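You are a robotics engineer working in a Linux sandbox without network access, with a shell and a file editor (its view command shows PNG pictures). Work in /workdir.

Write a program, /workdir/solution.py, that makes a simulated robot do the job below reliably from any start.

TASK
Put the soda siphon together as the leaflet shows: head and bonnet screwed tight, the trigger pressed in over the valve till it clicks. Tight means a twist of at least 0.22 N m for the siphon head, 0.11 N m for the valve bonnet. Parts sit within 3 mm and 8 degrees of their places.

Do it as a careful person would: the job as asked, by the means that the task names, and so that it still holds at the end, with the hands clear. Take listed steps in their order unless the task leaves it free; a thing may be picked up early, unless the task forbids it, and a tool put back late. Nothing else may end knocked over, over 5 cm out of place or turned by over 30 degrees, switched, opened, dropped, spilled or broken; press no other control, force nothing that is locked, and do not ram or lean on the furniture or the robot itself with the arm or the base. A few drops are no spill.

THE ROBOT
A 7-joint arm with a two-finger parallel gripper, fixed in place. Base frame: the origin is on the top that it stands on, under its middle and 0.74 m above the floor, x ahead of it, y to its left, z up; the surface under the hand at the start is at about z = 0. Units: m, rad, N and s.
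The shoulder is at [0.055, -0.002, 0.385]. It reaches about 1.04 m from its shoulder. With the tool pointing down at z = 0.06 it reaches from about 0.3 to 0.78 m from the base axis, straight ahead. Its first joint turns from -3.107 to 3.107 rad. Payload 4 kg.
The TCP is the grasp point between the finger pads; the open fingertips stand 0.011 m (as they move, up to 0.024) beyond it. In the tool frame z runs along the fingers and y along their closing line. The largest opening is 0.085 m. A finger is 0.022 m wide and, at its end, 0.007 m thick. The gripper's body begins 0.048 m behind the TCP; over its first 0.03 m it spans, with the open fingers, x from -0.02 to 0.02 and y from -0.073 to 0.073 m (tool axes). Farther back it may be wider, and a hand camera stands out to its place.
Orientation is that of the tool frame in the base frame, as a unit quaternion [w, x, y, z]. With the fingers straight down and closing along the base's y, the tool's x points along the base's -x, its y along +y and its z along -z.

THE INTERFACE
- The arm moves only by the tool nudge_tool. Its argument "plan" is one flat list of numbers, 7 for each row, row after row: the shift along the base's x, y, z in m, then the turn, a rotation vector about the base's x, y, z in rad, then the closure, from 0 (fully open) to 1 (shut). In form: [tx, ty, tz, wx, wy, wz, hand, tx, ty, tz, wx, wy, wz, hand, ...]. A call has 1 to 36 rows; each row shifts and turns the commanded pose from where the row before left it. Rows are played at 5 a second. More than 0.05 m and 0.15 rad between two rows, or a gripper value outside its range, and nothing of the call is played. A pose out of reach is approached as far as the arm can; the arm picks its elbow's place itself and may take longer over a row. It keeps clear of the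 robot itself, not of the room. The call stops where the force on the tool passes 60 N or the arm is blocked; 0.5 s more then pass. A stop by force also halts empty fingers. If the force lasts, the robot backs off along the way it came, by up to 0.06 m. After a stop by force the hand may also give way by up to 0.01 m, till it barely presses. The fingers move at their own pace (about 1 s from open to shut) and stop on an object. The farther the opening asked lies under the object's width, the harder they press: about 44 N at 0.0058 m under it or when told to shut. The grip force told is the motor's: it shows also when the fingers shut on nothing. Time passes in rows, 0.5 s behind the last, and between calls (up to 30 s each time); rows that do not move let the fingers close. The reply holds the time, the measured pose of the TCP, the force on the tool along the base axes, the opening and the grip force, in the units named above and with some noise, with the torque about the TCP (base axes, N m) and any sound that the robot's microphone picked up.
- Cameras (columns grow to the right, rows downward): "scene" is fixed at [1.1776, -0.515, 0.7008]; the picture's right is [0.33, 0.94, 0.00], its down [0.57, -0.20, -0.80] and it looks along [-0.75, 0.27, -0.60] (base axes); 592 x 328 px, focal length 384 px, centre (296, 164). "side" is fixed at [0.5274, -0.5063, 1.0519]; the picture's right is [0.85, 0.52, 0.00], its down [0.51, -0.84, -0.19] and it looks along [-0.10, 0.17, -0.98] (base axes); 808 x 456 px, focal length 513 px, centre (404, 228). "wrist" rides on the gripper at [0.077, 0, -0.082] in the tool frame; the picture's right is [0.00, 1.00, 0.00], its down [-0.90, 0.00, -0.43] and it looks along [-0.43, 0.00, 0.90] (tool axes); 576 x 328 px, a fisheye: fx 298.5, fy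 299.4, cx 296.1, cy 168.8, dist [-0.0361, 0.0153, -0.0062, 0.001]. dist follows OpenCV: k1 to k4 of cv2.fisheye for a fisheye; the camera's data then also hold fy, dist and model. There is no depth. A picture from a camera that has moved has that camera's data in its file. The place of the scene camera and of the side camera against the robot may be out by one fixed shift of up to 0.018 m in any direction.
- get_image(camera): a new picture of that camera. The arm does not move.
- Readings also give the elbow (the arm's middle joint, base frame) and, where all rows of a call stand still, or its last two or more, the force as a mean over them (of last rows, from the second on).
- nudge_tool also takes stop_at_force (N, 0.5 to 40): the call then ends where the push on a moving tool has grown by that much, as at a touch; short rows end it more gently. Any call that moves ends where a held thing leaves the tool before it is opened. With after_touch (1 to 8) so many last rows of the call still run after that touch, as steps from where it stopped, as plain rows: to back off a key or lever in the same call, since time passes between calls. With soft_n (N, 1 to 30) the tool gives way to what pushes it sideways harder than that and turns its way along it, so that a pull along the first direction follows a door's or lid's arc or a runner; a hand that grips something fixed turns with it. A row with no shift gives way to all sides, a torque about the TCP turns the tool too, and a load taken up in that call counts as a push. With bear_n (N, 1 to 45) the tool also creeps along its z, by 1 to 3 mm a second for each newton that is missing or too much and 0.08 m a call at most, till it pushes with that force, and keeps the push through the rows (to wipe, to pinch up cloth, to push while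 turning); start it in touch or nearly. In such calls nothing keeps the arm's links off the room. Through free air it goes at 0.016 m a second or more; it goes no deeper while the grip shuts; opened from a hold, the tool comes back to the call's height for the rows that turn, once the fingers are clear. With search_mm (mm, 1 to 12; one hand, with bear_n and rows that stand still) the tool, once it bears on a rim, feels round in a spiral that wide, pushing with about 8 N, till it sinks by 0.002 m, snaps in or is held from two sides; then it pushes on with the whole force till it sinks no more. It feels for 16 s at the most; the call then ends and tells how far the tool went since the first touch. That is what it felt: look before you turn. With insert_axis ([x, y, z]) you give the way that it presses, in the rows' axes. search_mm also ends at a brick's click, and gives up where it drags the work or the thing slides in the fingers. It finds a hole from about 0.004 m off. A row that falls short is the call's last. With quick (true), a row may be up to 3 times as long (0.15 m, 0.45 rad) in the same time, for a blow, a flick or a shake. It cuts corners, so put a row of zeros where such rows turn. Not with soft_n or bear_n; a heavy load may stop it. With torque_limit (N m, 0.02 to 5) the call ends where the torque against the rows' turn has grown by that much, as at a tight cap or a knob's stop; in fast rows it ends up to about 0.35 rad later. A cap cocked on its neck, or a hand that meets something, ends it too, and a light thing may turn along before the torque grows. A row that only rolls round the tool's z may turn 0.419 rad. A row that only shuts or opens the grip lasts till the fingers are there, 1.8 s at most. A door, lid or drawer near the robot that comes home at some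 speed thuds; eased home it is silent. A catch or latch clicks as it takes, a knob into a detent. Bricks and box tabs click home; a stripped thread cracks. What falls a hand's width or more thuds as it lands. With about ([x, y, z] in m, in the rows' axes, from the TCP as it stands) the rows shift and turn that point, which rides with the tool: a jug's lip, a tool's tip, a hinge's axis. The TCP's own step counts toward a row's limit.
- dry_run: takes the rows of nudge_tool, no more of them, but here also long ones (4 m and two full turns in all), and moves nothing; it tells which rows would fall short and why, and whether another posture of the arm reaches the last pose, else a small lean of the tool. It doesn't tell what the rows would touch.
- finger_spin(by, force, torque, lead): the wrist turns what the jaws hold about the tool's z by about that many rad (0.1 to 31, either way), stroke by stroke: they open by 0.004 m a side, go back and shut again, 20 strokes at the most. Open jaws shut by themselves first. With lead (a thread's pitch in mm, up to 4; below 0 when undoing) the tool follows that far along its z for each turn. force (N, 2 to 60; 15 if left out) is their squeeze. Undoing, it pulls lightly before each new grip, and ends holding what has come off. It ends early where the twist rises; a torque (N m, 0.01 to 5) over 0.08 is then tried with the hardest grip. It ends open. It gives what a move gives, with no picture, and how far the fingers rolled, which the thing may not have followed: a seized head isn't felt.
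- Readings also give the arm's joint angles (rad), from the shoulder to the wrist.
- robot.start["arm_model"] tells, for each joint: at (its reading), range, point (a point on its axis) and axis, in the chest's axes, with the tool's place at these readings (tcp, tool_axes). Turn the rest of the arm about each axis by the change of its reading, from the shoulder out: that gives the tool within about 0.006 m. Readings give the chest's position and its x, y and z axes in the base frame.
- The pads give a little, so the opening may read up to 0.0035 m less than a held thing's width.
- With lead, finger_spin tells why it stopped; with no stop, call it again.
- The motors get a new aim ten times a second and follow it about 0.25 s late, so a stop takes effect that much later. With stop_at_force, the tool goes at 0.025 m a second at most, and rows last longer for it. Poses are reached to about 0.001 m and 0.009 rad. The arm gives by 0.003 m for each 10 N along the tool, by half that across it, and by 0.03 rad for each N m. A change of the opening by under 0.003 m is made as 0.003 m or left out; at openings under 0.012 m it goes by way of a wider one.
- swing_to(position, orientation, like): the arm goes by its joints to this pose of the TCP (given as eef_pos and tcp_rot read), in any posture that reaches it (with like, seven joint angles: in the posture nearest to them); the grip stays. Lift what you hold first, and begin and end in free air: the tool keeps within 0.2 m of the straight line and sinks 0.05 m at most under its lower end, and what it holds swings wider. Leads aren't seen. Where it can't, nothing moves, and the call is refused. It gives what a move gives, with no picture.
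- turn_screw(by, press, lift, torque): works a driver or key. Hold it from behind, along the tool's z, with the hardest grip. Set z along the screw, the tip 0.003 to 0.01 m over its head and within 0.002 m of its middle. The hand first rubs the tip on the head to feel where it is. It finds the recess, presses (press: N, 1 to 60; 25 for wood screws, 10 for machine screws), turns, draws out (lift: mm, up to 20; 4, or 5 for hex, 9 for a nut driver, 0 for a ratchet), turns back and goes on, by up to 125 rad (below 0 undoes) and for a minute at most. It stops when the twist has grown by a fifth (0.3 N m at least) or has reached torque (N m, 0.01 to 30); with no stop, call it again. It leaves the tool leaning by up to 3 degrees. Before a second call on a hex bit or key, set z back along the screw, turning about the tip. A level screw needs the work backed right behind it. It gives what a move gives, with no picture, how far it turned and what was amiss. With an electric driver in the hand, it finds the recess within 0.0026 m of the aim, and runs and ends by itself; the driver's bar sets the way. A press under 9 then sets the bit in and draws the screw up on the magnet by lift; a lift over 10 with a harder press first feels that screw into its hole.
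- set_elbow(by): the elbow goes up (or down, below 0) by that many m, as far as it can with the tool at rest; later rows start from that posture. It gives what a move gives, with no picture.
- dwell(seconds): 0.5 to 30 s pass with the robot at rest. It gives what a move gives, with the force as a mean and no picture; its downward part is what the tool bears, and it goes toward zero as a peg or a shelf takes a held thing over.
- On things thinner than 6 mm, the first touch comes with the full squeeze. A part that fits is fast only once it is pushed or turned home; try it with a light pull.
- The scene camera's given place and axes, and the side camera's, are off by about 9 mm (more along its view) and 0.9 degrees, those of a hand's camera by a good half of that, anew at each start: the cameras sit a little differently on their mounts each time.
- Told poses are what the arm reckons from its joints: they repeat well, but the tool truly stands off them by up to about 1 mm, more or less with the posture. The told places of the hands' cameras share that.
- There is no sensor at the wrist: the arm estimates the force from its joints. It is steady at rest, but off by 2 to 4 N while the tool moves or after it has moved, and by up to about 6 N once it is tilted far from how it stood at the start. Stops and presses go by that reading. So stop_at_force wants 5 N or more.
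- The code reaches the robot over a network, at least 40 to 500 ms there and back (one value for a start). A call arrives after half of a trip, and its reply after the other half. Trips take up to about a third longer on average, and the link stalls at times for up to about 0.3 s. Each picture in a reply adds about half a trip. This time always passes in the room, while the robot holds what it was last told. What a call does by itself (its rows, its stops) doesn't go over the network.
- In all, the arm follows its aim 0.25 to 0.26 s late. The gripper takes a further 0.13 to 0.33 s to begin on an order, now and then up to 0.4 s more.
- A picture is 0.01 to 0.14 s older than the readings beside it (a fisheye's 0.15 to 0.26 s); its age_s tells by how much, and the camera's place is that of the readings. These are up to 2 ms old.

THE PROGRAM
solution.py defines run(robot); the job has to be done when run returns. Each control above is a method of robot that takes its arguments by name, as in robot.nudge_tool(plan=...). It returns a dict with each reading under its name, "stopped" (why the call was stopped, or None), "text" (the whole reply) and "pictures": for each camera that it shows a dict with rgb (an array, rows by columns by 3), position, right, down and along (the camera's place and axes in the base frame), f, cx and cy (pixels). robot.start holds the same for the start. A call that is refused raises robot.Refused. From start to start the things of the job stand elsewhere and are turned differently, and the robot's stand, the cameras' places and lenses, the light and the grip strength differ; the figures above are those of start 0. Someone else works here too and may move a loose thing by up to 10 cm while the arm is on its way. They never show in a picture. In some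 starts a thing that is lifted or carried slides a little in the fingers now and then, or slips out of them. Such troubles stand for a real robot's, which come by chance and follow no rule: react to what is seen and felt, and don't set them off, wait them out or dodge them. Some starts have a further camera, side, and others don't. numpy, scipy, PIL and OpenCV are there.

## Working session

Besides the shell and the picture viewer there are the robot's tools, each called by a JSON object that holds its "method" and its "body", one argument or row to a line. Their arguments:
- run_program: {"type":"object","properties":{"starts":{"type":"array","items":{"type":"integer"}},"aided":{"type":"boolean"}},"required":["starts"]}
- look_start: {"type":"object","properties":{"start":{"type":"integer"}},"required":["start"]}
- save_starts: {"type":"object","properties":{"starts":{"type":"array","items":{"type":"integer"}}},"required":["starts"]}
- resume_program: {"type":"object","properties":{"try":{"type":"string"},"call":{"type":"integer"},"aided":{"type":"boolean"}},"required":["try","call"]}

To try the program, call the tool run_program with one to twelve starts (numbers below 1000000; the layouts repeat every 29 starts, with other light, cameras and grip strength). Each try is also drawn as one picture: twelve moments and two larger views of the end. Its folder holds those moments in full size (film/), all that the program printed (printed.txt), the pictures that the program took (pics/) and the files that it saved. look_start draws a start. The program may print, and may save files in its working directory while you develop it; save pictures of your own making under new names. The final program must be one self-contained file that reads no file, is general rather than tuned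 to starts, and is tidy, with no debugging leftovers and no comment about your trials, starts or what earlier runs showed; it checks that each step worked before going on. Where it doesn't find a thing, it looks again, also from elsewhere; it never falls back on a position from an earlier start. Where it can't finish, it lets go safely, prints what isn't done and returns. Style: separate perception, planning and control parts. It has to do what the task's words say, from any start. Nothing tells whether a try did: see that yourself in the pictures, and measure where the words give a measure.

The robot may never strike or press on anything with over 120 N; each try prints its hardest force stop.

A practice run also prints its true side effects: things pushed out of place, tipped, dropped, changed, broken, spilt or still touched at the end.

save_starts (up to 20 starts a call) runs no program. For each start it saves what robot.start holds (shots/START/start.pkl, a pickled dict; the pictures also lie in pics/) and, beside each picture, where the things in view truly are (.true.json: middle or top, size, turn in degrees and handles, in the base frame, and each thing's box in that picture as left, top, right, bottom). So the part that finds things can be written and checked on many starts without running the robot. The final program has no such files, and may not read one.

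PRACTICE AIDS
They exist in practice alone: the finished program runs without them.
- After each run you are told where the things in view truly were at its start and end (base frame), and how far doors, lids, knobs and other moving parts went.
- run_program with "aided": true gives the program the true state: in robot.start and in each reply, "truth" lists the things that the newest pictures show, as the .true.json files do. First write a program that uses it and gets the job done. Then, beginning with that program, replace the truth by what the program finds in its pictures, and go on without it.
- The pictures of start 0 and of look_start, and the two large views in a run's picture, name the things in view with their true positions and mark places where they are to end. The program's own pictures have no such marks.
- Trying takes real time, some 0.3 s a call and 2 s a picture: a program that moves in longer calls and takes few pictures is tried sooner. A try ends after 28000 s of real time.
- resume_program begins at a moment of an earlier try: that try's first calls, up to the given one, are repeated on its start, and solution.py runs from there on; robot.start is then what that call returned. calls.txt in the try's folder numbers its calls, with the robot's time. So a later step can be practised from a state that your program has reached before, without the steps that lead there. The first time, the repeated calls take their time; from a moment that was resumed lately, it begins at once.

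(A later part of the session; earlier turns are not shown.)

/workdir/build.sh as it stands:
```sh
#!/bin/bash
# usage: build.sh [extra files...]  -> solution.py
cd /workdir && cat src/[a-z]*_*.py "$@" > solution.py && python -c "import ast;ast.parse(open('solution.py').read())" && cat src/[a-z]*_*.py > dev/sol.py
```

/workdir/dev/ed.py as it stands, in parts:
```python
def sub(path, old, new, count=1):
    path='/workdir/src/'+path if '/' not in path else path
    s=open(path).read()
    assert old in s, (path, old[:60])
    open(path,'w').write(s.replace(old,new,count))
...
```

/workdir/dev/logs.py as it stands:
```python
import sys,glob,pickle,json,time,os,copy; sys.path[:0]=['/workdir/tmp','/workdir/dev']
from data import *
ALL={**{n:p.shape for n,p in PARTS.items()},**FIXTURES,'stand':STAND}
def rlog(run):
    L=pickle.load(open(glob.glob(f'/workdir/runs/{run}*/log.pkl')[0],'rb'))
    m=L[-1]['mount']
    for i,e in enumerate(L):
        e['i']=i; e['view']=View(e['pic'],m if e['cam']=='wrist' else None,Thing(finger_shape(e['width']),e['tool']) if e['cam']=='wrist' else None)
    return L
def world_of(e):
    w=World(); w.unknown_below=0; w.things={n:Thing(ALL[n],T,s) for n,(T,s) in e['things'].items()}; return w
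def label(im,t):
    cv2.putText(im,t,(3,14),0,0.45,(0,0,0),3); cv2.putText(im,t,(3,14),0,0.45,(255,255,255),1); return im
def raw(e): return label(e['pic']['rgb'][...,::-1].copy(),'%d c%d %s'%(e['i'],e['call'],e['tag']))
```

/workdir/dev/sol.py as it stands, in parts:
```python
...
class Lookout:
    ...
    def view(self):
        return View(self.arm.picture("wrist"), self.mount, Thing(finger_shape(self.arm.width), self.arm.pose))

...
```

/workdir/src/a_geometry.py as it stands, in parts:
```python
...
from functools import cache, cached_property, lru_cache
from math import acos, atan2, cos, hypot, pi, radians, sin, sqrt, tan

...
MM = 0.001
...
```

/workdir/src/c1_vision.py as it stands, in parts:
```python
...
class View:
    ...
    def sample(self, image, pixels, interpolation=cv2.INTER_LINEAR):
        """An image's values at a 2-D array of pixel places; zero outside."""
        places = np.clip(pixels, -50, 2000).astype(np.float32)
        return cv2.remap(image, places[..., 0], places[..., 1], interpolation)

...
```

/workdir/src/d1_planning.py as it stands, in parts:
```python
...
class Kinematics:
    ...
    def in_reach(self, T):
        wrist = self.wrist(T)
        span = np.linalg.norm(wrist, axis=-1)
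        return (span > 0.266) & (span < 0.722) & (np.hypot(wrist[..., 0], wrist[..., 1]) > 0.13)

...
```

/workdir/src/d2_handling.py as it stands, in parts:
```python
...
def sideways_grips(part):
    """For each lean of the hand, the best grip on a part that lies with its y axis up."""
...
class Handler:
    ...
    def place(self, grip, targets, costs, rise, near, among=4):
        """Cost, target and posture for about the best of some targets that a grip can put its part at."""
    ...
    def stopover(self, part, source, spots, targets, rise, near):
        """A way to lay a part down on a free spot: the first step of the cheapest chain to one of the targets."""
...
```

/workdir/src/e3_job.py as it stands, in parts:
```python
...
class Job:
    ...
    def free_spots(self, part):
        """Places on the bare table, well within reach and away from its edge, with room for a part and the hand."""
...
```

```bash
cd /workdir && cat src/e2_lookout.py dev/trace.py
```

```text
class Lookout:
    """Takes the hand camera round, and keeps the world up to date with what it sees."""

    ASLANT, CLOSE, WIDE = (0.16, (0.7, 0.5, 0.9)), (0.18, (0.5, 0.3, 0.7)), (0.36, (0.25, 0.45))
    SURVEY = [(-0.27, -0.03), (0.27, -0.03)]
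    FARTHER = [(0, -0.14), (0, 0.1), (-0.3, 0.2), (0.3, 0.2), (-0.48, -0.1), (0.48, -0.1), (-0.5, 0.2), (0.5, 0.2)]

    def __init__(self, arm, mover, planner):
        self.arm, self.mover, self.planner, self.world = arm, mover, planner, planner.world
        self.finder, self.mount = Finder(self.world), np.eye(4)
        self.bench = None       # under the bottle, its y axis toward the wall

    def view(self):
        return View(self.arm.picture("wrist"), self.mount, Thing(finger_shape(self.arm.width), self.arm.pose))

    def views_from(self, poses):
        """A view from each of the tool poses that can be reached."""
        views = []
        for T in poses:
            with suppress(Setback):
                self.mover.travel(T)
                views.append(self.view())
        return views

    def look_at(self, target, gap, slants, count, skip=(), views=()):
        """Some views, and this many more of a point, from unlike directions; from farther off if need be."""
        arm, views = self.arm, list(views)
        for _ in range(count):
            others = [unit(view.eye - target) for view in views]
            choices = (self.planner.viewpoints(target, gap + more, slants, arm.joints, arm.width, others, skip)
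                       for more in (0, 0.05, 0.1, 0.16))
            for T, posture in (choice for ranked in choices for choice in itertools.islice(ranked, 3)):
                with suppress(Setback):
                    self.mover.travel(T, posture)
                    views.append(self.view())
                    break
        return views

    def look_round(self, middle, height, side_step=0):
        """Views down on a point, from all round it."""
        outward = atan2(middle[1], middle[0])
        yaws = np.radians([135, 45, -45, -135]) * (1 if self.arm.joints[6] > 0 else -1)
        return self.views_from(shift(*middle[:2], height) @ pointing_down(outward + yaw) @ shift(0, side * side_step, 0)
                               for yaw, side in zip(yaws, (1, -1, 1, -1)))

    def bottle_guesses(self):
        """Where the bottle seems to stand: in the first pictures, then in new ones from here and there."""
        def best(views):
            found = sorted((self.finder.fixture("bottle", [view]) for view in views), key=lambda pair: -pair[1])
            return spaced([thing.middle for thing, quality in found if quality > PLAUSIBLE], 0.1)

        yield from best(View(picture) for picture in self.arm.robot.start["pictures"].values())
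        for azimuth in np.radians([-60, -20, 20, 60]):
            views = self.views_from([shift(0.42 * heading(azimuth) + 0.4 * Z) @ pointing_down(azimuth + pi)])
            yield from best([*views, View(self.arm.picture("scene"))])

    def find_siphon(self):
        """Finds the bottle and its holder, and by them how the hand camera sits. Gives the views."""
        for guess in self.bottle_guesses():
            views = self.look_round(guess, 0.34, side_step=0.06)
            found = [(view, *self.finder.fixture("bottle", [view])) for view in views]
            places = {view: thing.pose[:3, 3] for view, thing, quality in found if quality > SURE}
            if len(places) >= 3:
                break
        else:
            raise Setback("the bottle wasn't found")
        middle = np.mean(list(places.values()), axis=0)
        self.mount = shift(np.mean([(middle - place) @ view.pose[:3, :3] for view, place in places.items()], axis=0))
        bottle = self.world.things["bottle"] = Thing(BOTTLE, shift(middle))
        self.mount = calibrate([bottle], views, self.mount, (6, 4, 3, 2, 1.5))
        holder = self.world.things["holder"] = self.finder.fixture("holder", views, [bottle.middle])[0]
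        self.mount = calibrate([bottle, holder], views, self.mount, (3, 2, 1.5, 1, 1))
        return views

    def find_leaflet(self, views):
        """Finds the leaflet: the tallest thing on the table, with the wall behind it."""
        bottle, table = self.world.things["bottle"], self.world.table
        for azimuth in circle(6):
            table.update(views, [])
            table.trace()
            leaflet, quality = self.finder.fixture("leaflet", views)
            if quality > SURE and table.outline is not None:
                self.world.things["leaflet"] = replace(leaflet, slack=4 * MM)
                self.world.unknown_below = BOTTLE.vertices[:, 2].max()
                self.place_wall()
                return
            views = views + self.views_from([shift(bottle.middle + 0.3 * Z) @ pointing_down(azimuth)])
        raise Setback("the leaflet wasn't found")

    def place_wall(self):
        """Puts the wall along the table's edge behind the leaflet."""
        things, table = self.world.things, self.world.table
        table.trace()
        normal = table.side_toward(things["leaflet"].pose[:3, 1])
        ground = np.vstack([table.outline[:, 0], apply(things["leaflet"].pose, LEAFLET.vertices)[:, :2]])
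        self.world.wall = normal, (ground @ normal[:2]).max()
        self.bench = shift(things["bottle"].pose[:3, 3]) @ turn(Z, atan2(-normal[0], normal[1]))

    def spots(self, offsets):
        """Places on the table at some offsets from the bottle, but for those at the robot's foot."""
        places = (apply(self.bench, [*offset, 0]) for offset in offsets)
        return [place for place in places if hypot(*place[:2]) > 0.2]

    def look_over(self, place):
        """Wide views of a place on the table."""
        views = self.look_at(place + 30 * MM * Z, *self.WIDE, 2, skip=[*PARTS, *BOARDS])
        self.world.table.update(views, [self.world.things["leaflet"]])
        return views

    def survey(self):
        """Finds everything on the table."""
        things = self.world.things
        views = self.find_siphon()
        self.find_leaflet(views)
        views += self.look_round(things["bottle"].middle, 0.205)
        for spot in self.spots(self.SURVEY):
            views += self.look_over(spot)
        self.place_wall()
        self.mount = calibrate([things["bottle"], things["holder"]], views, self.mount, (2, 1.5, 1, 1, 1))
        if edge_match(things["bottle"], views, [things["holder"]]) < 0.5:
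            raise Setback("the hand camera's pictures don't agree on the bottle")
        for spot in self.spots(self.FARTHER):
            if self.note_boards(views):
                break
            views += self.look_over(spot)
        for name in ("tube", "head", "trigger", "bonnet", "seal", "stem", "spring"):
            self.note(PARTS[name], views)
        self.world.unknown_below = 0

    def note_boards(self, views):
        """Puts the boards in the world, the surer one first so that it isn't taken for the other. True for both."""
        things = self.world.things
        for name in BOARDS:
            things.pop(name, None)
        for _ in BOARDS:
            found = {name: self.finder.fixture(name, views) for name in BOARDS if name not in things}
            name, (board, quality) = max(found.items(), key=lambda item: item[1][1])
            if quality < SURE:
                return False
            things[name] = replace(board, slack=2 * MM)
        return True

    def note(self, part, views, near=None, radius=0.15, avoid=()):
        """Puts a loose part in the world where it seems to lie, or takes it out. Gives the quality."""
        thing, quality = self.finder.part(part, views, near, radius, avoid)
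        self.world.things.pop(part.name, None)
        if quality > PLAUSIBLE:
            self.world.things[part.name] = replace(thing, slack=3 * MM)
        return quality

    def locate(self, part, loose):
        """Finds a loose part anew and exactly, and checks on the other loose ones round it.

        It looks first where the part was last known, then where it was last dropped, then all over the table.
        """
        things, mistakes = self.world.things, []
        spots = self.spots(self.SURVEY + self.FARTHER)
        last = things[part.name].middle if part.name in things else self.arm.last_drop
        for spot in [None, last * [1, 1, 0], *sorted(spots, key=lambda spot: distance(spot, last))]:
            if spot is not None:
                self.note(part, self.look_over(spot), avoid=mistakes)
            for _ in range(3):
                if part.name not in things:
                    break
                guess = things[part.name].middle
                views = self.look_at(guess, *self.CLOSE, 2, skip=(part.name, *BOARDS))
                if views and self.settle(part, views, guess):
                    self.refresh([other for other in loose if other is not part], views, guess)
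                    return things[part.name]
                if part.name not in things:
                    mistakes.append(guess)
        raise Lost("it wasn't found")

    def settle(self, part, views, guess):
        """Whether close views leave no doubt of where a part lies. If not, it is noted where it seems to be."""
        things = self.world.things
        quality = self.note(part, views, guess)
        if PLAUSIBLE < quality < SURE + 0.15 and distance(things[part.name].middle, guess) < 0.04:
            views = self.look_at(things[part.name].middle, *self.CLOSE, 1, (part.name, *BOARDS), views)
            quality = self.note(part, views, guess)
        if quality > SURE and distance(things[part.name].middle, guess) < 0.05:
            return True
        if self.note(part, views[-1:], guess) < SURE and part.name in things:
            del things[part.name]
        return False

    def refresh(self, parts, views, middle):
        """Checks on those of some parts that were lying near a point."""
        for part in parts:
            thing = self.world.things.get(part.name)
            if thing and distance(thing.middle, middle) < 0.12:
                clues = self.finder.clues(part.name, part.shape, views)
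                if clues.best_views(thing, 1) and clues.quality(clues.refine(thing.pose, FLAT)) < PLAUSIBLE:
                    self.note(part, views, thing.middle)

    def confirm(self, part):
        """The pose of a part that the hand is about to take, as seen from where the hand is."""
        known = self.world.things[part.name]
        clues = self.finder.clues(part.name, part.shape, [self.view()])
        seen = clues.refine(known.pose, np.array([1 * MM, 1 * MM, 0, 0, 0, 0.02]))
        is_there = clues.quality(seen) > PLAUSIBLE or edge_match(seen, clues.views, clues.screens) > 0.5
        if not is_there or distance(seen.middle, known.middle) > 4 * MM:
            raise Setback("it no longer lies where it was seen")
        self.world.things[part.name] = seen
        return seen.pose

    def held(self, view):
        """The part in the hand, where a view shows it."""
        arm = self.arm
        return self.finder.in_hand(arm.grip.part, arm.held, arm.pose @ shift(0, 0, fingertip(arm.width) - 6 * MM), view)

    def drift(self, name, views, screens=()):
        """How far a thing stands from its known place, as the hand sees it now."""
        thing = self.world.things[name]
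        screens = [*screens, *(other for other in self.world.things.values() if other is not thing)]
        spread = np.array([0.8 * MM, 0.8 * MM, 0.2 * MM, 0, 0, 0])
        return fit(thing, views, spread, (3, 2, 1.5, 1, 1), screens).middle - thing.middle

    def inspect(self, part, place):
        """Looks whether a part is on the siphon. Puts it in the world as it is seen there, or takes it out."""
        things, views, in_valve = self.world.things, [], part.name in ("stem", "spring")
        top = apply(place, part.shape.vertices[:, 2].max() * Z)
        for least in (SURE + 0.1, PLAUSIBLE):
            views = self.look_at(top, *self.ASLANT, 3 if in_valve else 2, list(things), views)
            if not views:
                raise Setback("the siphon can't be looked at")
            if part.name == "bonnet":
                self.refit_head(views)
            if in_valve:
                thing = self.finder.in_valve(part, place, views)
            else:
                thing = self.finder.on_siphon(part, place, views, least)
            if thing:
                things[part.name] = replace(thing, slack=0)
                return thing
        things.pop(part.name, None)
        return None

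    def refit_head(self, views):
        """Follows the head, which turns a little with the bottle in its holder."""
        things = self.world.things
        screens = [thing for name, thing in things.items() if name != "head"]
        spread = np.array([0.5 * MM, 0.5 * MM, 0, 0, 0, 0.1])
        guesses = [Thing(HEAD, things["head"].pose @ turn(Z, yaw), 0) for yaw in np.radians([0, -7, -14, -21, 7])]
        fits = [fit(guess, views, spread, (4, 3, 2, 1.5, 1, 1), screens, guess.pose) for guess in guesses]
        things["head"] = max(fits, key=lambda head: edge_match(head, views, screens))


# ---- development tracing (not part of the final program) ----
import pickle, time, traceback
_N={'dip tube':'tube','neck seal':'seal','siphon head':'head','valve stem':'stem','valve spring':'spring','valve bonnet':'bonnet','siphon trigger':'trigger','siphon bottle':'bottle','leaflet':'leaflet'}
_LOG=[]; _TRUTH={}; _J=[None]; _TAG=['']; _CALLS=[0]; _OUT=[]; _FULL=[]
np.set_printoptions(precision=1,suppress=True,linewidth=200)
def _p(*a): _OUT.append(' '.join(map(str,('[%d %ds]'%(_CALLS[0],_J[0].arm.reading['clock']),*a))))
class _Robot:
    def __init__(s,r): s._r=r; s.start=r.start; s.Refused=r.Refused
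    def __getattr__(s,n):
        f=getattr(s._r,n)
        def g(**k):
            try: r=f(**k)
            except s._r.Refused as e: _p('REFUSED',n,str(e)[:10],'moved',np.round(k.get('like',[]),2).tolist(),'from',_J[0].arm.joints.round(2).tolist()); raise
            _CALLS[0]+=1
            if n=='get_image':
                T={_N.get(t['name'],t['name']):t for t in r.get('truth') or []}
                _TRUTH.update({m:dict(t,at=len(_LOG)) for m,t in T.items()}); j=_J[0]
                _LOG.append(dict(pic=r['pictures'][k['camera']],cam=k['camera'],tool=j.arm.pose,q=j.arm.joints,width=j.arm.width,T=T,tag=_TAG[0],call=_CALLS[0],mount=j.lookout.mount,wall=j.world.wall,bench=j.lookout.bench,outline=j.world.table.outline,
                    things={m:(t.pose.copy(),t.slack) for m,t in j.world.things.items()},grip=j.arm.grip and (j.arm.grip.part.name,j.arm.grip.tool)))
            else:
                extra=[l[:110] for l in r['text'].split('\n') if l.startswith(('heard','stopped','fingers rolled','the tool went'))]
                opts={a:b for a,b in k.items() if a not in('plan','position','orientation','like','insert_axis')}
                _FULL.append(dict(call=_CALLS[0],n=n,k=k,tag=_TAG[0],r={a:b for a,b in r.items() if a not in('pictures','truth')}))
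                if extra or (opts and 'stop_at_force' not in opts):
                    _J[0].arm.reading=r; _p('   ',_TAG[0],n[:5],','.join('%s=%s'%(a[:6],b) for a,b in opts.items()),np.array(r['eef_pos'])*1000,'F',r['contact_force'],'tz',r['wrist_torque'][2],'w%.1f'%(r['width']*1000),[e.split(';')[0].replace('the force on the tool changed by as much as was asked','force').replace('the torque grew by the amount asked','torque') for e in extra])
            return r
        return g
def _err(name,T):
    t=_TRUTH.get(name)
    if not t: return ''
    sh=PARTS[name].shape if name in PARTS else FIXTURES[name]
    return 'err%s tilt %.0f/%d%s%s'%((apply(T,sh.middle)-t['centre'])*1000,np.degrees(tilt_of(T)),t['tilt'],' yaw %.0f/%d'%(np.degrees(yaw_of(T)),t['yaw']) if name in('head','trigger') else '','' if t['at']==len(_LOG)-1 else ' (old)')
def _wrap(cls,name,show=None):
    f=getattr(cls,name)
    def g(self,*a,**k):
        old=_TAG[0]; _TAG[0]=name+(':'+a[0].name if a and isinstance(a[0],Part) else ''); t0=time.process_time()
        try: r=f(self,*a,**k)
        except Setback as e:
            if not getattr(e,'told',0): _p('SETBACK in',name,e); e.told=1
            raise
        finally: _TAG[0]=old
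        if show:
            m=show(self,r,*a,**k)
            if m: _p(name,m,*(['cpu %.0f'%(time.process_time()-t0)] if time.process_time()-t0>5 else []))
        return r
    setattr(cls,name,g)
_Q=[]
def _quality(self,thing,f=Clues.quality):
    _Q.append(f(self,thing)); return _Q[-1]
Clues.quality=_quality
_wrap(Lookout,'survey',lambda s,r:'mount %s %s missing %s'%(s.mount[:3,3]*1000,_err('bottle',s.world.things['bottle'].pose),[n for n in [*PARTS,*BOARDS] if n not in s.world.things]))
_wrap(Lookout,'note',lambda s,r,p,v,*a,**k:'%s q%.2f n%d %s'%(p.name,r,len(v),_err(p.name,s.world.things[p.name].pose) if p.name in s.world.things else '-') if len(v)<8 or r<1 else '')
_wrap(Lookout,'locate')
_wrap(Lookout,'confirm',lambda s,r,p:'q%.2f %s'%(_Q[-1],_err(p.name,r)))
def _held(s,r,v):
    a=s.arm; d=inverse(a.pose)@r.pose@a.grip.tool; c=(r.middle-apply(a.held,r.shape.middle))@a.pose[:3,:3]
    return '%s moved %s rot %s e%.2f %s'%(a.grip.part.name,c*1000,np.degrees(rotvec_between(np.eye(4),d)),edge_match(r,[v]),_err(a.grip.part.name,r.pose))
_wrap(Lookout,'held',_held)
_wrap(Lookout,'drift',lambda s,r,n,*a:'%s %s'%(n,r*1000))
_wrap(Lookout,'inspect')
_wrap(Lookout,'refit_head',lambda s,r,v:_err('head',s.world.things['head'].pose))
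def _sip(s,r,p,e,v,least):
    q=s.clues(p.name,p.shape,v,True).quality(r) if r else _Q[-1]
    return '%s q%.2f '%(p.name,q)+('off %s %s'%((r.pose-e)[:3,3]*1000,_err(p.name,r.pose)) if r else 'NONE')
_wrap(Finder,'on_siphon',_sip)
_wrap(Job,'state_of',lambda s,r,p:'%s %s'%(p.name,r))
_wrap(Handler,'transfer',lambda s,r,p,*a,**k:'%s '%p.name+('a%.0f back%.0f up%.0f tilt%.0f g%.1f c%.1f'%(np.degrees(r.grip.style[0]),r.grip.style[1]*1e3,r.grip.style[2]*1e3,np.degrees(pi-tilt_of(r.source@r.grip.tool)),r.grip.cost,r.cost) if r else 'NONE'))
_wrap(Handler,'stopover',lambda s,r,p,*a:'up %s'%r.target[2,:3] if r else 'NONE')
_wrap(Fitter,'pick',lambda s,r,t:'w%.1f f%.0f'%(s.arm.width*1000,s.arm.reading['grip_force']))
_wrap(Fitter,'let_go'); _wrap(Mover,'go_straight',lambda s,r,*a:'REFUSED -> %s'%r); _wrap(Planner,'path',lambda s,r,*a:'' if r is not None else 'NONE')
_wrap(Fitter,'insert',lambda s,r,t,*a:'z%.1f'%(s.world.things[t.grip.part.name].pose[2,3]*1000))
_wrap(Fastener,'aim_head',lambda s,r,a:'by %.0f'%np.degrees(a)); _wrap(Fastener,'screw_head',lambda s,r:'wanted %.0f'%np.degrees(wrap(s.head_start-s.HEAD_LEAD)))
for _n in ('press_seal','screw_bonnet','press_trigger'): _wrap(Fastener,_n)
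for _n in ('bring','put_aside'): _wrap(Job,_n)
_wrap(Fitter,'lay_down')
_init=Job.__init__
def _newinit(self,robot): _J[0]=self; _init(self,robot)
Job.__init__=_newinit
_run=run
def run(robot):
    try: _run(_Robot(robot))
    except Exception: print(traceback.format_exc()[-1200:])
    finally:
        pickle.dump(_LOG,open('log.pkl','wb')); pickle.dump((_FULL,{a:b for a,b in robot.start.items() if a!='pictures'}),open('calls.pkl','wb')); open('trace.txt','w').write('\n'.join(_OUT)+'\n')
```

```bash
cd /workdir && ./build.sh && awk 'length>120{print FILENAME": "FNR": "length": "$0}' src/*.py; cat > tmp/unused.py <<'E'
import ast,re,collections
s=open('/workdir/dev/sol.py').read(); t=ast.parse(s)
names=collections.Counter(re.findall(r'[A-Za-z_]\w*',s))
for n in ast.walk(t):
    d=[]
    if isinstance(n,(ast.FunctionDef,ast.ClassDef)): d=[n.name]
    elif isinstance(n,(ast.Import,ast.ImportFrom)): d=[a.asname or a.name for a in n.names]
    elif isinstance(n,ast.Name) and isinstance(n.ctx,ast.Store): d=[n.id]
    elif isinstance(n,ast.Attribute) and isinstance(n.ctx,ast.Store): d=[n.attr]
    elif isinstance(n,ast.arg): d=[n.arg]
    for x in d:
        if names[x]<2: print('unused',x,n.lineno)
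E
python tmp/unused.py; cat dev/ed.py; cat dev/mkresume.py
```

```text
src/c1_vision.py: 211: 124:     contrast = np.linalg.norm(view.sample(view.smooth, pixels + across) - view.sample(view.smooth, pixels - across), axis=2)
src/c2_finding.py: 330: 122:             """The least, in any view, along the near side of a stretch of the axis. Shiny brass may look grey in some."""
src/d1_planning.py: 259: 123:         return self.kinematics.in_reach(np.array(poses)).all() and min(gaps) > min(self.MARGIN, gaps[0], gaps[-1]) - 2 * MM
src/d2_handling.py: 164: 121:         return min((self.place(grip, target[None], grip.cost, 20 * MM, near) or [8])[0] for grip in sideways_grips(part))
src/e3_job.py: 311: 121:                 transfer = self.handler.stopover(part, thing.pose, self.free_spots(part), targets, rise, self.arm.joints)
unused tan 11
unused run 2386
def sub(path, old, new, count=1):
    path='/workdir/src/'+path if '/' not in path else path
    s=open(path).read()
    assert old in s, (path, old[:60])
    open(path,'w').write(s.replace(old,new,count))
def cut(path, start, end, new):
    path='/workdir/src/'+path if '/' not in path else path
    s=open(path).read(); i=s.index(start); j=s.index(end,i) if end else len(s)
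    open(path,'w').write(s[:i]+new+s[j:])
# usage: mkresume.py RUN CALL PART [at]  -> dev/resume.py (development only)
import sys,pickle,base64,zlib; sys.path[:0]=['/workdir/dev','/workdir/tmp']
import numpy as np
run,call,part=sys.argv[1],int(sys.argv[2]),sys.argv[3]
L=pickle.load(open(f'/workdir/runs/{run}/log.pkl','rb')); C,S=pickle.load(open(f'/workdir/runs/{run}/calls.pkl','rb'))
e=[e for e in L if e['call']>call][0]
st=dict(things=e['things'],mount=e['mount'],wall=e['wall'],bench=e['bench'],outline=e['outline'],start={k:S[k] for k in('arm_model','chest axes','chest position')})
open('/workdir/dev/resume.py','w').write(f'''
import base64
_ST=pickle.loads(base64.b64decode({base64.b64encode(pickle.dumps(st))!r}))
_K=Kinematics.__init__
Kinematics.__init__=lambda s,start:_K(s,_ST['start'])
def _assemble(self):
    w=self.world; ALL={{**{{n:p.shape for n,p in PARTS.items()}},**FIXTURES,'stand':STAND}}
    w.things={{n:Thing(ALL[n],T,s) for n,(T,s) in _ST['things'].items()}}; w.wall=_ST['wall']; w.unknown_below=0; w.table.outline=_ST['outline']
    cv2.fillConvexPoly(w.table.bare.view(np.uint8),((_ST['outline'][:,0]-w.table.CORNER)/w.table.CELL).astype(np.int32),1)
    self.lookout.mount=_ST['mount']; self.lookout.bench=_ST['bench']
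    names=list(PARTS); self.loose=[PARTS[n] for n in names[names.index({part!r}):]]; part=self.loose[0]
    if {len(sys.argv)>4}:
        bring=self.bring; first=[1]
        def once(p,seen):
            if first: first.pop(); return
            return bring(p,seen)
        self.bring=once
    self.mount(part)
Job.assemble=_assemble
''')
```

```bash
cd /workdir && PYTHONPATH=dev python - <<'E'
from ed import *
sub('a_geometry.py',', sqrt, tan',', sqrt')
sub('c1_vision.py','''    contrast = np.linalg.norm(view.sample(view.smooth, pixels + across) - view.sample(view.smooth, pixels - across), axis=2)
''','''    one, other = (view.sample(view.smooth, pixels + side * across) for side in (1, -1))
    contrast = np.linalg.norm(one - other, axis=2)
''')
sub('c2_finding.py','"""The least, in any view, along the near side of a stretch of the axis. Shiny brass may look grey in some."""','"""Along the near side of a stretch of the axis. The least of any view, as shiny brass may look grey."""')
sub('d1_planning.py','''        return self.kinematics.in_reach(np.array(poses)).all() and min(gaps) > min(self.MARGIN, gaps[0], gaps[-1]) - 2 * MM
''','''        least = min(self.MARGIN, gaps[0], gaps[-1]) - 2 * MM
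        return self.kinematics.in_reach(np.array(poses)).all() and min(gaps) > least
''')
sub('d2_handling.py','''        return min((self.place(grip, target[None], grip.cost, 20 * MM, near) or [8])[0] for grip in sideways_grips(part))
''','''        placings = (self.place(grip, target[None], grip.cost, 20 * MM, near) for grip in sideways_grips(part))
        return min(placed[0] if placed else 8 for placed in placings)
''')
sub('e3_job.py','''                transfer = self.handler.stopover(part, thing.pose, self.free_spots(part), targets, rise, self.arm.joints)
''','''                spots = self.free_spots(part)
                transfer = self.handler.stopover(part, thing.pose, spots, targets, rise, self.arm.joints)
''')
E
./build.sh dev/trace.py && awk 'length>120{print FILENAME": "FNR": "length}' src/*.py
```

```text
(no output)
```

{"method": "run_program", "body": {
  "starts": [30,31,48,37,38,39,40,41,42,43,44,45],
  "aided": true
}}

```text
start 30: the program ran to its end; ended at 843 s after 331 calls; force stops 0; side effects: none; picture: runs/035_start30/film.png
truly, at the start (base frame, m): dip tube middle [0.258, -0.238, 0.078], turned 16.0 degrees; neck seal middle [0.316, -0.221, 0.027], turned 16.0 degrees; valve stem middle [0.27, -0.153, 0.005], turned -164.0 degrees; valve spring middle [0.375, -0.075, 0.012], turned 98.0 degrees; siphon head middle [0.601, -0.043, 0.016], turned 71.0 degrees; valve bonnet middle [0.737, -0.267, 0.011], turned 24.0 degrees; siphon trigger middle [0.792, -0.132, 0.013], turned 151.0 degrees; siphon bottle middle [0.5, -0.14, 0.078], turned 0.0 degrees; parts board middle [0.316, -0.221, 0.036], turned 16.0 degrees
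truly, at the end (base frame, m): dip tube middle [0.5, -0.14, 0.106], turned 43.0 degrees; neck seal middle [0.501, -0.14, 0.16], turned 47.0 degrees; valve stem middle [0.499, -0.14, 0.2], turned 116.0 degrees; valve spring middle [0.5, -0.14, 0.196], turned -94.0 degrees; siphon head middle [0.489, -0.137, 0.172], turned 165.0 degrees; valve bonnet middle [0.5, -0.14, 0.203], turned -123.0 degrees; siphon trigger middle [0.534, -0.149, 0.206], turned 163.0 degrees; siphon bottle middle [0.5, -0.14, 0.078], turned -1.0 degrees; leaflet middle [0.602, 0.144, 0.133], turned 3.0 degrees; parts board middle [0.777, -0.073, 0.017], turned -10.0 degrees; parts board middle [0.316, -0.221, 0.036], turned 16.0 degrees
The siphon is put together.

start 31: the program ran to its end; ended at 822 s after 324 calls; force stops 0; side effects: none; picture: runs/035_start31/film.png
truly, at the start (base frame, m): dip tube middle [0.151, -0.211, 0.078], turned -68.0 degrees; neck seal middle [0.173, -0.267, 0.027], turned -68.0 degrees; valve stem middle [0.015, -0.388, 0.023], turned 2.0 degrees; valve spring middle [0.196, -0.646, 0.012], turned 109.0 degrees; siphon head middle [0.117, -0.51, 0.016], turned -132.0 degrees; valve bonnet middle [0.417, -0.77, 0.011], turned 99.0 degrees; siphon trigger middle [0.261, -0.611, 0.007], turned 79.0 degrees; leaflet middle [0.527, -0.341, 0.133], turned -45.0 degrees; siphon bottle middle [0.29, -0.488, 0.078], turned -45.0 degrees; parts board middle [0.173, -0.267, 0.036], turned -68.0 degrees
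truly, at the end (base frame, m): dip tube middle [0.29, -0.488, 0.106], turned 42.0 degrees; neck seal middle [0.29, -0.488, 0.16], turned 10.0 degrees; valve stem middle [0.29, -0.488, 0.2], turned 88.0 degrees; siphon head middle [0.29, -0.476, 0.172], turned 90.0 degrees; valve bonnet middle [0.29, -0.488, 0.203], turned -148.0 degrees; siphon trigger middle [0.29, -0.523, 0.206], turned 90.0 degrees; siphon bottle middle [0.29, -0.488, 0.078], turned -45.0 degrees; leaflet middle [0.527, -0.341, 0.133], turned -45.0 degrees; parts board middle [0.488, -0.629, 0.017], turned -45.0 degrees
The siphon is put together.

start 48: the program ran to its end; ended at 935 s after 385 calls; force stops 0; side effects: none; picture: runs/035_start48/film.png
truly, at the start (base frame, m): dip tube middle [0.306, -0.019, 0.078], turned 31.0 degrees; neck seal middle [0.357, 0.012, 0.027], turned 31.0 degrees; valve stem middle [0.371, 0.177, 0.023], turned -100.0 degrees; valve spring middle [0.448, 0.116, 0.012], turned 140.0 degrees; siphon head middle [0.609, 0.192, 0.016], turned -165.0 degrees; valve bonnet middle [0.642, 0.303, 0.011], turned -164.0 degrees; siphon trigger middle [0.742, 0.435, 0.007], turned 143.0 degrees; siphon bottle middle [0.453, 0.255, 0.078], turned 45.0 degrees; parts board middle [0.357, 0.012, 0.036], turned 31.0 degrees; leaflet middle [0.235, 0.321, 0.133], turned 58.0 degrees
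truly, at the end (base frame, m): dip tube middle [0.453, 0.255, 0.106], turned 47.0 degrees; neck seal middle [0.453, 0.256, 0.16], turned 45.0 degrees; valve stem middle [0.453, 0.255, 0.2], turned -163.0 degrees; valve spring middle [0.453, 0.255, 0.196], turned -24.0 degrees; siphon head middle [0.443, 0.249, 0.172], turned -148.0 degrees; valve bonnet middle [0.453, 0.255, 0.203], turned 65.0 degrees; siphon trigger middle [0.482, 0.273, 0.206], turned -147.0 degrees; siphon bottle middle [0.453, 0.255, 0.078], turned 45.0 degrees; leaflet middle [0.235, 0.321, 0.133], turned 58.0 degrees; parts board middle [0.594, 0.453, 0.017], turned 45.0 degrees
The siphon is put together.

start 37: the program ran to its end; ended at 822 s after 320 calls; force stops 0; side effects: none; picture: runs/035_start37/film.png
truly, at the start (base frame, m): dip tube middle [0.208, -0.304, 0.078], turned -18.0 degrees; neck seal middle [0.265, -0.323, 0.027], turned -18.0 degrees; valve stem middle [0.351, -0.321, 0.035], turned 16.0 degrees; valve spring middle [0.676, -0.377, 0.012], turned 101.0 degrees; siphon head middle [0.453, -0.408, 0.016], turned -25.0 degrees; valve bonnet middle [0.608, -0.193, 0.011], turned -32.0 degrees; siphon trigger middle [0.607, -0.341, 0.007], turned 50.0 degrees; parts board middle [0.265, -0.323, 0.036], turned -18.0 degrees
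truly, at the end (base frame, m): dip tube middle [0.5, -0.24, 0.106], turned 11.0 degrees; neck seal middle [0.501, -0.24, 0.16], turned 11.0 degrees; valve stem middle [0.5, -0.24, 0.2], turned 138.0 degrees; valve spring middle [0.5, -0.24, 0.196], turned -126.0 degrees; siphon head middle [0.492, -0.233, 0.172], turned 138.0 degrees; valve bonnet middle [0.5, -0.24, 0.203], turned 133.0 degrees; siphon trigger middle [0.526, -0.264, 0.206], turned 137.0 degrees; siphon bottle middle [0.5, -0.24, 0.078], turned 0.0 degrees; parts board middle [0.74, -0.2, 0.017], turned 0.0 degrees; leaflet middle [0.4, 0.05, 0.133], turned -1.0 degrees
The siphon is put together.

start 38: the program ran to its end; ended at 864 s after 323 calls; force stops 0; side effects: none; picture: runs/035_start38/film.png
truly, at the start (base frame, m): dip tube middle [0.163, -0.252, 0.078], turned -21.0 degrees; neck seal middle [0.219, -0.273, 0.027], turned -21.0 degrees; valve stem middle [0.069, -0.338, 0.023], turned 88.0 degrees; valve spring middle [0.27, -0.142, 0.012], turned -106.0 degrees; siphon head middle [0.485, -0.392, 0.016], turned -66.0 degrees; valve bonnet middle [0.499, -0.283, 0.011], turned -14.0 degrees; siphon trigger middle [0.694, -0.31, 0.007], turned 123.0 degrees; parts board middle [0.219, -0.273, 0.036], turned -21.0 degrees
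truly, at the end (base frame, m): dip tube middle [0.4, -0.241, 0.106], turned 12.0 degrees; neck seal middle [0.4, -0.241, 0.16], turned 41.0 degrees; valve stem middle [0.4, -0.241, 0.2], turned -121.0 degrees; valve spring middle [0.4, -0.24, 0.196], turned -161.0 degrees; siphon head middle [0.392, -0.232, 0.172], turned 137.0 degrees; valve bonnet middle [0.4, -0.24, 0.203], turned 103.0 degrees; siphon trigger middle [0.426, -0.264, 0.206], turned 136.0 degrees; siphon bottle middle [0.4, -0.24, 0.078], turned 0.0 degrees; parts board middle [0.219, -0.273, 0.036], turned -21.0 degrees; parts board middle [0.64, -0.2, 0.017], turned 0.0 degrees; leaflet middle [0.487, 0.037, 0.133], turned 3.0 degrees
The siphon is put together.

start 39: the program ran to its end; ended at 941 s after 385 calls; force stops 0; side effects: none; picture: runs/035_start39/film.png
truly, at the start (base frame, m): dip tube middle [0.163, -0.261, 0.078], turned 33.0 degrees; neck seal middle [0.213, -0.228, 0.027], turned 33.0 degrees; valve stem middle [0.219, -0.291, 0.023], turned -114.0 degrees; valve spring middle [0.745, -0.36, 0.012], turned 0.0 degrees; siphon head middle [0.321, -0.407, 0.016], turned -32.0 degrees; valve bonnet middle [0.504, -0.165, 0.011], turned -54.0 degrees; siphon trigger middle [0.703, -0.32, 0.007], turned 160.0 degrees; leaflet middle [0.457, 0.032, 0.133], turned 8.0 degrees; siphon bottle middle [0.4, -0.24, 0.078], turned 0.0 degrees; parts board middle [0.64, -0.2, 0.017], turned 0.0 degrees
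truly, at the end (base frame, m): dip tube middle [0.4, -0.24, 0.106], turned 46.0 degrees; neck seal middle [0.401, -0.24, 0.16], turned 47.0 degrees; valve stem middle [0.401, -0.241, 0.2], turned 7.0 degrees; valve spring middle [0.401, -0.241, 0.196], turned -85.0 degrees; siphon head middle [0.392, -0.233, 0.172], turned 140.0 degrees; valve bonnet middle [0.4, -0.24, 0.203], turned 152.0 degrees; siphon trigger middle [0.427, -0.263, 0.206], turned 139.0 degrees; siphon bottle middle [0.4, -0.24, 0.078], turned 0.0 degrees; parts board middle [0.64, -0.2, 0.017], turned 0.0 degrees; leaflet middle [0.457, 0.032, 0.133], turned 8.0 degrees; parts board middle [0.213, -0.228, 0.036], turned 33.0 degrees
The spring: it slipped out of the fingers.
The siphon is put together.

start 40: the program ran to its end; ended at 837 s after 321 calls; force stops 0; side effects: none; picture: runs/035_start40/film.png
truly, at the start (base frame, m): dip tube middle [0.117, -0.308, 0.078], turned 34.0 degrees; neck seal middle [0.167, -0.275, 0.027], turned 34.0 degrees; valve stem middle [0.216, -0.295, 0.035], turned -116.0 degrees; valve spring middle [0.789, -0.24, 0.012], turned 99.0 degrees; siphon head middle [0.393, -0.299, 0.016], turned -24.0 degrees; valve bonnet middle [0.53, -0.301, 0.011], turned 114.0 degrees; siphon trigger middle [0.581, -0.209, 0.007], turned -111.0 degrees; siphon bottle middle [0.4, -0.14, 0.078], turned 0.0 degrees; parts board middle [0.167, -0.275, 0.036], turned 34.0 degrees
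truly, at the end (base frame, m): dip tube middle [0.401, -0.14, 0.106], turned 105.0 degrees; neck seal middle [0.401, -0.14, 0.16], turned -180.0 degrees; valve stem middle [0.399, -0.14, 0.2], turned -78.0 degrees; valve spring middle [0.4, -0.14, 0.196], turned -47.0 degrees; siphon head middle [0.39, -0.135, 0.172], turned 152.0 degrees; valve bonnet middle [0.4, -0.14, 0.203], turned 121.0 degrees; siphon trigger middle [0.431, -0.156, 0.206], turned 152.0 degrees; siphon bottle middle [0.4, -0.14, 0.078], turned 0.0 degrees; parts board middle [0.64, -0.1, 0.017], turned 0.0 degrees; leaflet middle [0.383, 0.139, 0.133], turned 8.0 degrees
The siphon is put together.

start 41: the program ran to its end; ended at 874 s after 338 calls; force stops 0; side effects: none; picture: runs/035_start41/film.png
truly, at the start (base frame, m): dip tube middle [0.822, 0.181, 0.078], turned -168.0 degrees; neck seal middle [0.763, 0.169, 0.027], turned -168.0 degrees; valve stem middle [0.563, 0.097, 0.023], turned -30.0 degrees; valve spring middle [0.3, 0.276, 0.012], turned 145.0 degrees; siphon head middle [0.443, 0.33, 0.016], turned 45.0 degrees; valve bonnet middle [0.246, 0.375, 0.011], turned 28.0 degrees; siphon trigger middle [0.168, 0.345, 0.007], turned -13.0 degrees; leaflet middle [0.637, -0.115, 0.133], turned 168.0 degrees; siphon bottle middle [0.55, 0.19, 0.078], turned 180.0 degrees; parts board middle [0.31, 0.15, 0.017], turned 180.0 degrees
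truly, at the end (base frame, m): dip tube middle [0.55, 0.19, 0.106], turned 2.0 degrees; neck seal middle [0.55, 0.191, 0.16], turned 149.0 degrees; valve stem middle [0.55, 0.191, 0.2], turned -4.0 degrees; valve spring middle [0.55, 0.191, 0.196], turned 165.0 degrees; siphon head middle [0.559, 0.196, 0.172], turned 29.0 degrees; valve bonnet middle [0.55, 0.19, 0.203], turned 34.0 degrees; siphon trigger middle [0.519, 0.173, 0.206], turned 31.0 degrees; siphon bottle middle [0.55, 0.19, 0.078], turned -180.0 degrees; leaflet middle [0.637, -0.115, 0.133], turned 168.0 degrees; parts board middle [0.31, 0.15, 0.017], turned 180.0 degrees; parts board middle [0.763, 0.169, 0.036], turned -168.0 degrees
The siphon is put together.

start 42: the program ran to its end; ended at 839 s after 318 calls; force stops 0; side effects: none; picture: runs/035_start42/film.png
truly, at the start (base frame, m): dip tube middle [0.24, -0.409, 0.078], turned 35.0 degrees; neck seal middle [0.289, -0.375, 0.027], turned 35.0 degrees; valve stem middle [0.253, -0.347, 0.035], turned 37.0 degrees; valve spring middle [0.586, -0.218, 0.012], turned -54.0 degrees; siphon head middle [0.546, -0.329, 0.016], turned -106.0 degrees; valve bonnet middle [0.653, -0.339, 0.011], turned 135.0 degrees; siphon trigger middle [0.676, -0.433, 0.007], turned -92.0 degrees; leaflet middle [0.482, 0.053, 0.133], turned 14.0 degrees; siphon bottle middle [0.45, -0.24, 0.078], turned 0.0 degrees
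truly, at the end (base frame, m): dip tube middle [0.45, -0.241, 0.106], turned 40.0 degrees; neck seal middle [0.451, -0.241, 0.16], turned 39.0 degrees; valve stem middle [0.451, -0.24, 0.2], turned 170.0 degrees; valve spring middle [0.45, -0.24, 0.196], turned 134.0 degrees; siphon head middle [0.44, -0.235, 0.172], turned 152.0 degrees; valve bonnet middle [0.45, -0.24, 0.203], turned -75.0 degrees; siphon trigger middle [0.481, -0.256, 0.206], turned 155.0 degrees; siphon bottle middle [0.45, -0.24, 0.078], turned 0.0 degrees; parts board middle [0.69, -0.2, 0.017], turned 0.0 degrees; leaflet middle [0.482, 0.053, 0.133], turned 14.0 degrees; parts board middle [0.289, -0.375, 0.036], turned 35.0 degrees
The siphon is put together.

start 43: the program ran to its end; ended at 822 s after 323 calls; force stops 0; side effects: none; picture: runs/035_start43/film.png
truly, at the start (base frame, m): dip tube middle [0.278, -0.252, 0.078], turned -12.0 degrees; neck seal middle [0.336, -0.265, 0.027], turned -12.0 degrees; valve stem middle [0.485, -0.272, 0.023], turned -114.0 degrees; valve spring middle [0.551, -0.316, 0.012], turned -150.0 degrees; siphon head middle [0.62, -0.298, 0.016], turned 84.0 degrees; valve bonnet middle [0.619, -0.168, 0.011], turned -14.0 degrees; siphon trigger middle [0.786, -0.106, 0.018], turned -173.0 degrees; parts board middle [0.336, -0.265, 0.036], turned -12.0 degrees; siphon bottle middle [0.5, -0.14, 0.078], turned 0.0 degrees
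truly, at the end (base frame, m): dip tube middle [0.5, -0.14, 0.106], turned 26.0 degrees; neck seal middle [0.499, -0.141, 0.16], turned 13.0 degrees; valve stem middle [0.5, -0.139, 0.2], turned 78.0 degrees; valve spring middle [0.499, -0.139, 0.196], turned -16.0 degrees; siphon head middle [0.488, -0.139, 0.172], turned 175.0 degrees; valve bonnet middle [0.499, -0.14, 0.203], turned -161.0 degrees; siphon trigger middle [0.534, -0.143, 0.206], turned 174.0 degrees; siphon bottle middle [0.499, -0.14, 0.078], turned 0.0 degrees; parts board middle [0.785, -0.137, 0.017], turned -25.0 degrees; leaflet middle [0.549, 0.172, 0.133], turned 12.0 degrees; parts board middle [0.336, -0.265, 0.036], turned -12.0 degrees
The siphon is put together.

start 44: the program ran to its end; ended at 710 s after 330 calls; force stops 0; side effects: none; picture: runs/035_start44/film.png
truly, at the start (base frame, m): dip tube middle [0.215, -0.308, 0.078], turned 6.0 degrees; neck seal middle [0.274, -0.302, 0.027], turned 6.0 degrees; valve stem middle [0.397, -0.312, 0.023], turned -46.0 degrees; valve spring middle [0.531, -0.404, 0.012], turned -44.0 degrees; siphon head middle [0.676, -0.313, 0.016], turned 160.0 degrees; valve bonnet middle [0.572, -0.349, 0.011], turned 166.0 degrees; siphon trigger middle [0.844, -0.32, 0.007], turned -166.0 degrees; siphon bottle middle [0.5, -0.24, 0.078], turned 0.0 degrees; leaflet middle [0.489, 0.035, 0.133], turned -19.0 degrees; parts board middle [0.74, -0.2, 0.017], turned 0.0 degrees
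truly, at the end (base frame, m): dip tube middle [0.501, -0.24, 0.106], turned 41.0 degrees; neck seal middle [0.501, -0.241, 0.16], turned 41.0 degrees; valve stem middle [0.5, -0.24, 0.2], turned 95.0 degrees; valve spring middle [0.327, -0.349, 0.006], turned -82.0 degrees; siphon head middle [0.491, -0.233, 0.172], turned 142.0 degrees; valve bonnet middle [0.572, -0.349, 0.011], turned 166.0 degrees; siphon trigger middle [0.844, -0.32, 0.007], turned -166.0 degrees; parts board middle [0.274, -0.302, 0.036], turned 6.0 degrees; siphon bottle middle [0.5, -0.24, 0.078], turned -1.0 degrees
The spring: it slipped out of the fingers.
The spring: no way was found to take it.
The spring: no way was found to take it.
The spring: no way was found to take it.
The spring: no way was found to take it.
The spring: no way was found to take it.
The spring: no way was found to take it.
The spring: no way was found to take it.
The spring: no way was found to take it.
The spring: no way was found to take it.
The spring: no way was found to take it.
The spring: no way was found to take it.
Not finished: the spring couldn't be fitted. Still to be fitted: spring, bonnet, trigger.

start 45: the program ran to its end; ended at 941 s after 357 calls; force stops 0; side effects: none; picture: runs/035_start45/film.png
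truly, at the start (base frame, m): dip tube middle [0.158, -0.219, 0.078], turned -38.0 degrees; neck seal middle [0.205, -0.256, 0.027], turned -38.0 degrees; valve stem middle [0.191, -0.593, 0.023], turned -63.0 degrees; valve spring middle [0.382, -0.605, 0.012], turned -162.0 degrees; siphon head middle [0.318, -0.653, 0.016], turned -67.0 degrees; valve bonnet middle [0.377, -0.546, 0.011], turned 152.0 degrees; siphon trigger middle [0.599, -0.546, 0.012], turned 2.0 degrees; leaflet middle [0.404, -0.189, 0.133], turned -49.0 degrees; siphon bottle middle [0.29, -0.417, 0.078], turned -45.0 degrees; parts board middle [0.205, -0.256, 0.036], turned -38.0 degrees; parts board middle [0.521, -0.535, 0.017], turned -66.0 degrees
truly, at the end (base frame, m): dip tube middle [0.29, -0.417, 0.106], turned -4.0 degrees; neck seal middle [0.291, -0.418, 0.16], turned 26.0 degrees; siphon head middle [0.286, -0.407, 0.172], turned 109.0 degrees; valve bonnet middle [0.29, -0.417, 0.203], turned -83.0 degrees; siphon trigger middle [0.301, -0.451, 0.206], turned 108.0 degrees; siphon bottle middle [0.29, -0.417, 0.078], turned -45.0 degrees; leaflet middle [0.404, -0.189, 0.133], turned -49.0 degrees; parts board middle [0.521, -0.535, 0.017], turned -66.0 degrees; parts board middle [0.205, -0.256, 0.036], turned -38.0 degrees
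The siphon is put together.
```

```bash
cd /workdir && grep -n "spring" runs/035_start44/trace.txt | head -40; for d in runs/035_*; do echo $d $(grep -c snap $d/trace.txt) $(grep -c SETBACK $d/trace.txt) $(grep -c REFUSED $d/trace.txt); done; cat tmp/v.py
```

```text
54:[207 485s] note spring q1.52 n2 err[-1.9  0.6 -0.3] tilt 0/0
55:[207 485s] transfer spring a0 back0 up0 tilt0 g0.0 c0.4
60:[223 513s] note spring q-1.00 n2 -
61:[228 524s] note spring q1.16 n2 err[-3.5 -0.1 -3.2] tilt 88/90
62:[236 539s] note spring q0.88 n2 err[-0.5  1.5 -2.3] tilt 97/90
63:[240 549s] note spring q0.94 n3 err[-0.6  1.5 -0.2] tilt 90/90
64:[240 549s] transfer spring NONE
65:[240 549s] transfer spring NONE
68:[248 563s] note spring q1.05 n2 err[-1.3  1.1 -0.2] tilt 90/90
69:[253 576s] note spring q0.98 n3 err[-1.2  1.2 -0.2] tilt 90/90
70:[253 576s] transfer spring NONE
71:[253 576s] transfer spring NONE
74:[261 591s] note spring q0.91 n2 err[-1.3  1.2 -0.2] tilt 90/90
75:[265 599s] note spring q1.04 n3 err[-1.2  1.1 -0.2] tilt 90/90
76:[265 599s] transfer spring NONE
77:[265 599s] transfer spring NONE
80:[273 612s] note spring q1.08 n2 err[-1.6  1.3 -0.2] tilt 90/90
81:[273 612s] transfer spring NONE
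82:[273 612s] transfer spring NONE
85:[281 625s] note spring q1.12 n2 err[-1.1  0.8 -0.2] tilt 90/90
86:[281 625s] transfer spring NONE
87:[281 625s] transfer spring NONE
90:[289 637s] note spring q1.08 n2 err[-0.8  1.  -0.2] tilt 90/90
91:[289 637s] transfer spring NONE
92:[289 637s] transfer spring NONE
95:[297 650s] note spring q1.07 n2 err[-1.   1.  -0.2] tilt 90/90
96:[297 650s] transfer spring NONE
97:[297 650s] transfer spring NONE
100:[305 663s] note spring q1.15 n2 err[-0.7  1.  -0.2] tilt 90/90
101:[305 663s] transfer spring NONE
102:[305 663s] transfer spring NONE
105:[313 675s] note spring q1.06 n2 err[-1.3  1.9 -0.2] tilt 90/90
106:[313 675s] transfer spring NONE
107:[313 675s] transfer spring NONE
110:[321 688s] note spring q1.07 n2 err[-0.9  0.8 -0.2] tilt 90/90
111:[321 688s] transfer spring NONE
112:[321 688s] transfer spring NONE
115:[329 701s] note spring q1.05 n2 err[-1.1  0.9 -1.4] tilt 89/90
116:[329 701s] transfer spring NONE
117:[329 701s] transfer spring NONE
runs/035_start30 1 0 2
runs/035_start31 1 0 0
runs/035_start37 1 0 0
runs/035_start38 1 0 0
runs/035_start39 1 1 0
runs/035_start40 1 0 0
runs/035_start41 1 0 0
runs/035_start42 1 0 0
runs/035_start43 1 0 0
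runs/035_start44 0 12 0
runs/035_start45 1 0 0
runs/035_start48 1 0 2
import sys; sys.path[:0]=['dev','tmp']
from logs import *
# usage: v.py RUN name:index ...   (overlay of the world's thing, or raw:index)
L=rlog(sys.argv[1]); ims=[]
for a in sys.argv[2:]:
    n,i=a.split(':'); e=L[int(i)] if i[0]!='c' else min(L,key=lambda e:abs(e['call']-int(i[1:])))
    if n=='raw': ims.append(raw(e)); continue
    w=world_of(e); t=w.things.get(n) or Thing(ALL[n],e['tool']@inverse(e['grip'][1]))
    ims.append(label(overlay(e['view'],[t],size=328,half=max(.025,1.2*t.shape.radius)),'%d c%d %s'%(e['i'],e['call'],e['tag'])))
H=328; rows=[[]]
for im in ims:
    if sum(x.shape[1] for x in rows[-1])+im.shape[1]>1750: rows.append([])
    rows[-1].append(im)
W=max(sum(x.shape[1] for x in r) for r in rows)
cv2.imwrite('tmp/m1.png',np.vstack([np.hstack(r+[np.zeros((H,W-sum(x.shape[1] for x in r),3),np.uint8)]) for r in rows]))
```

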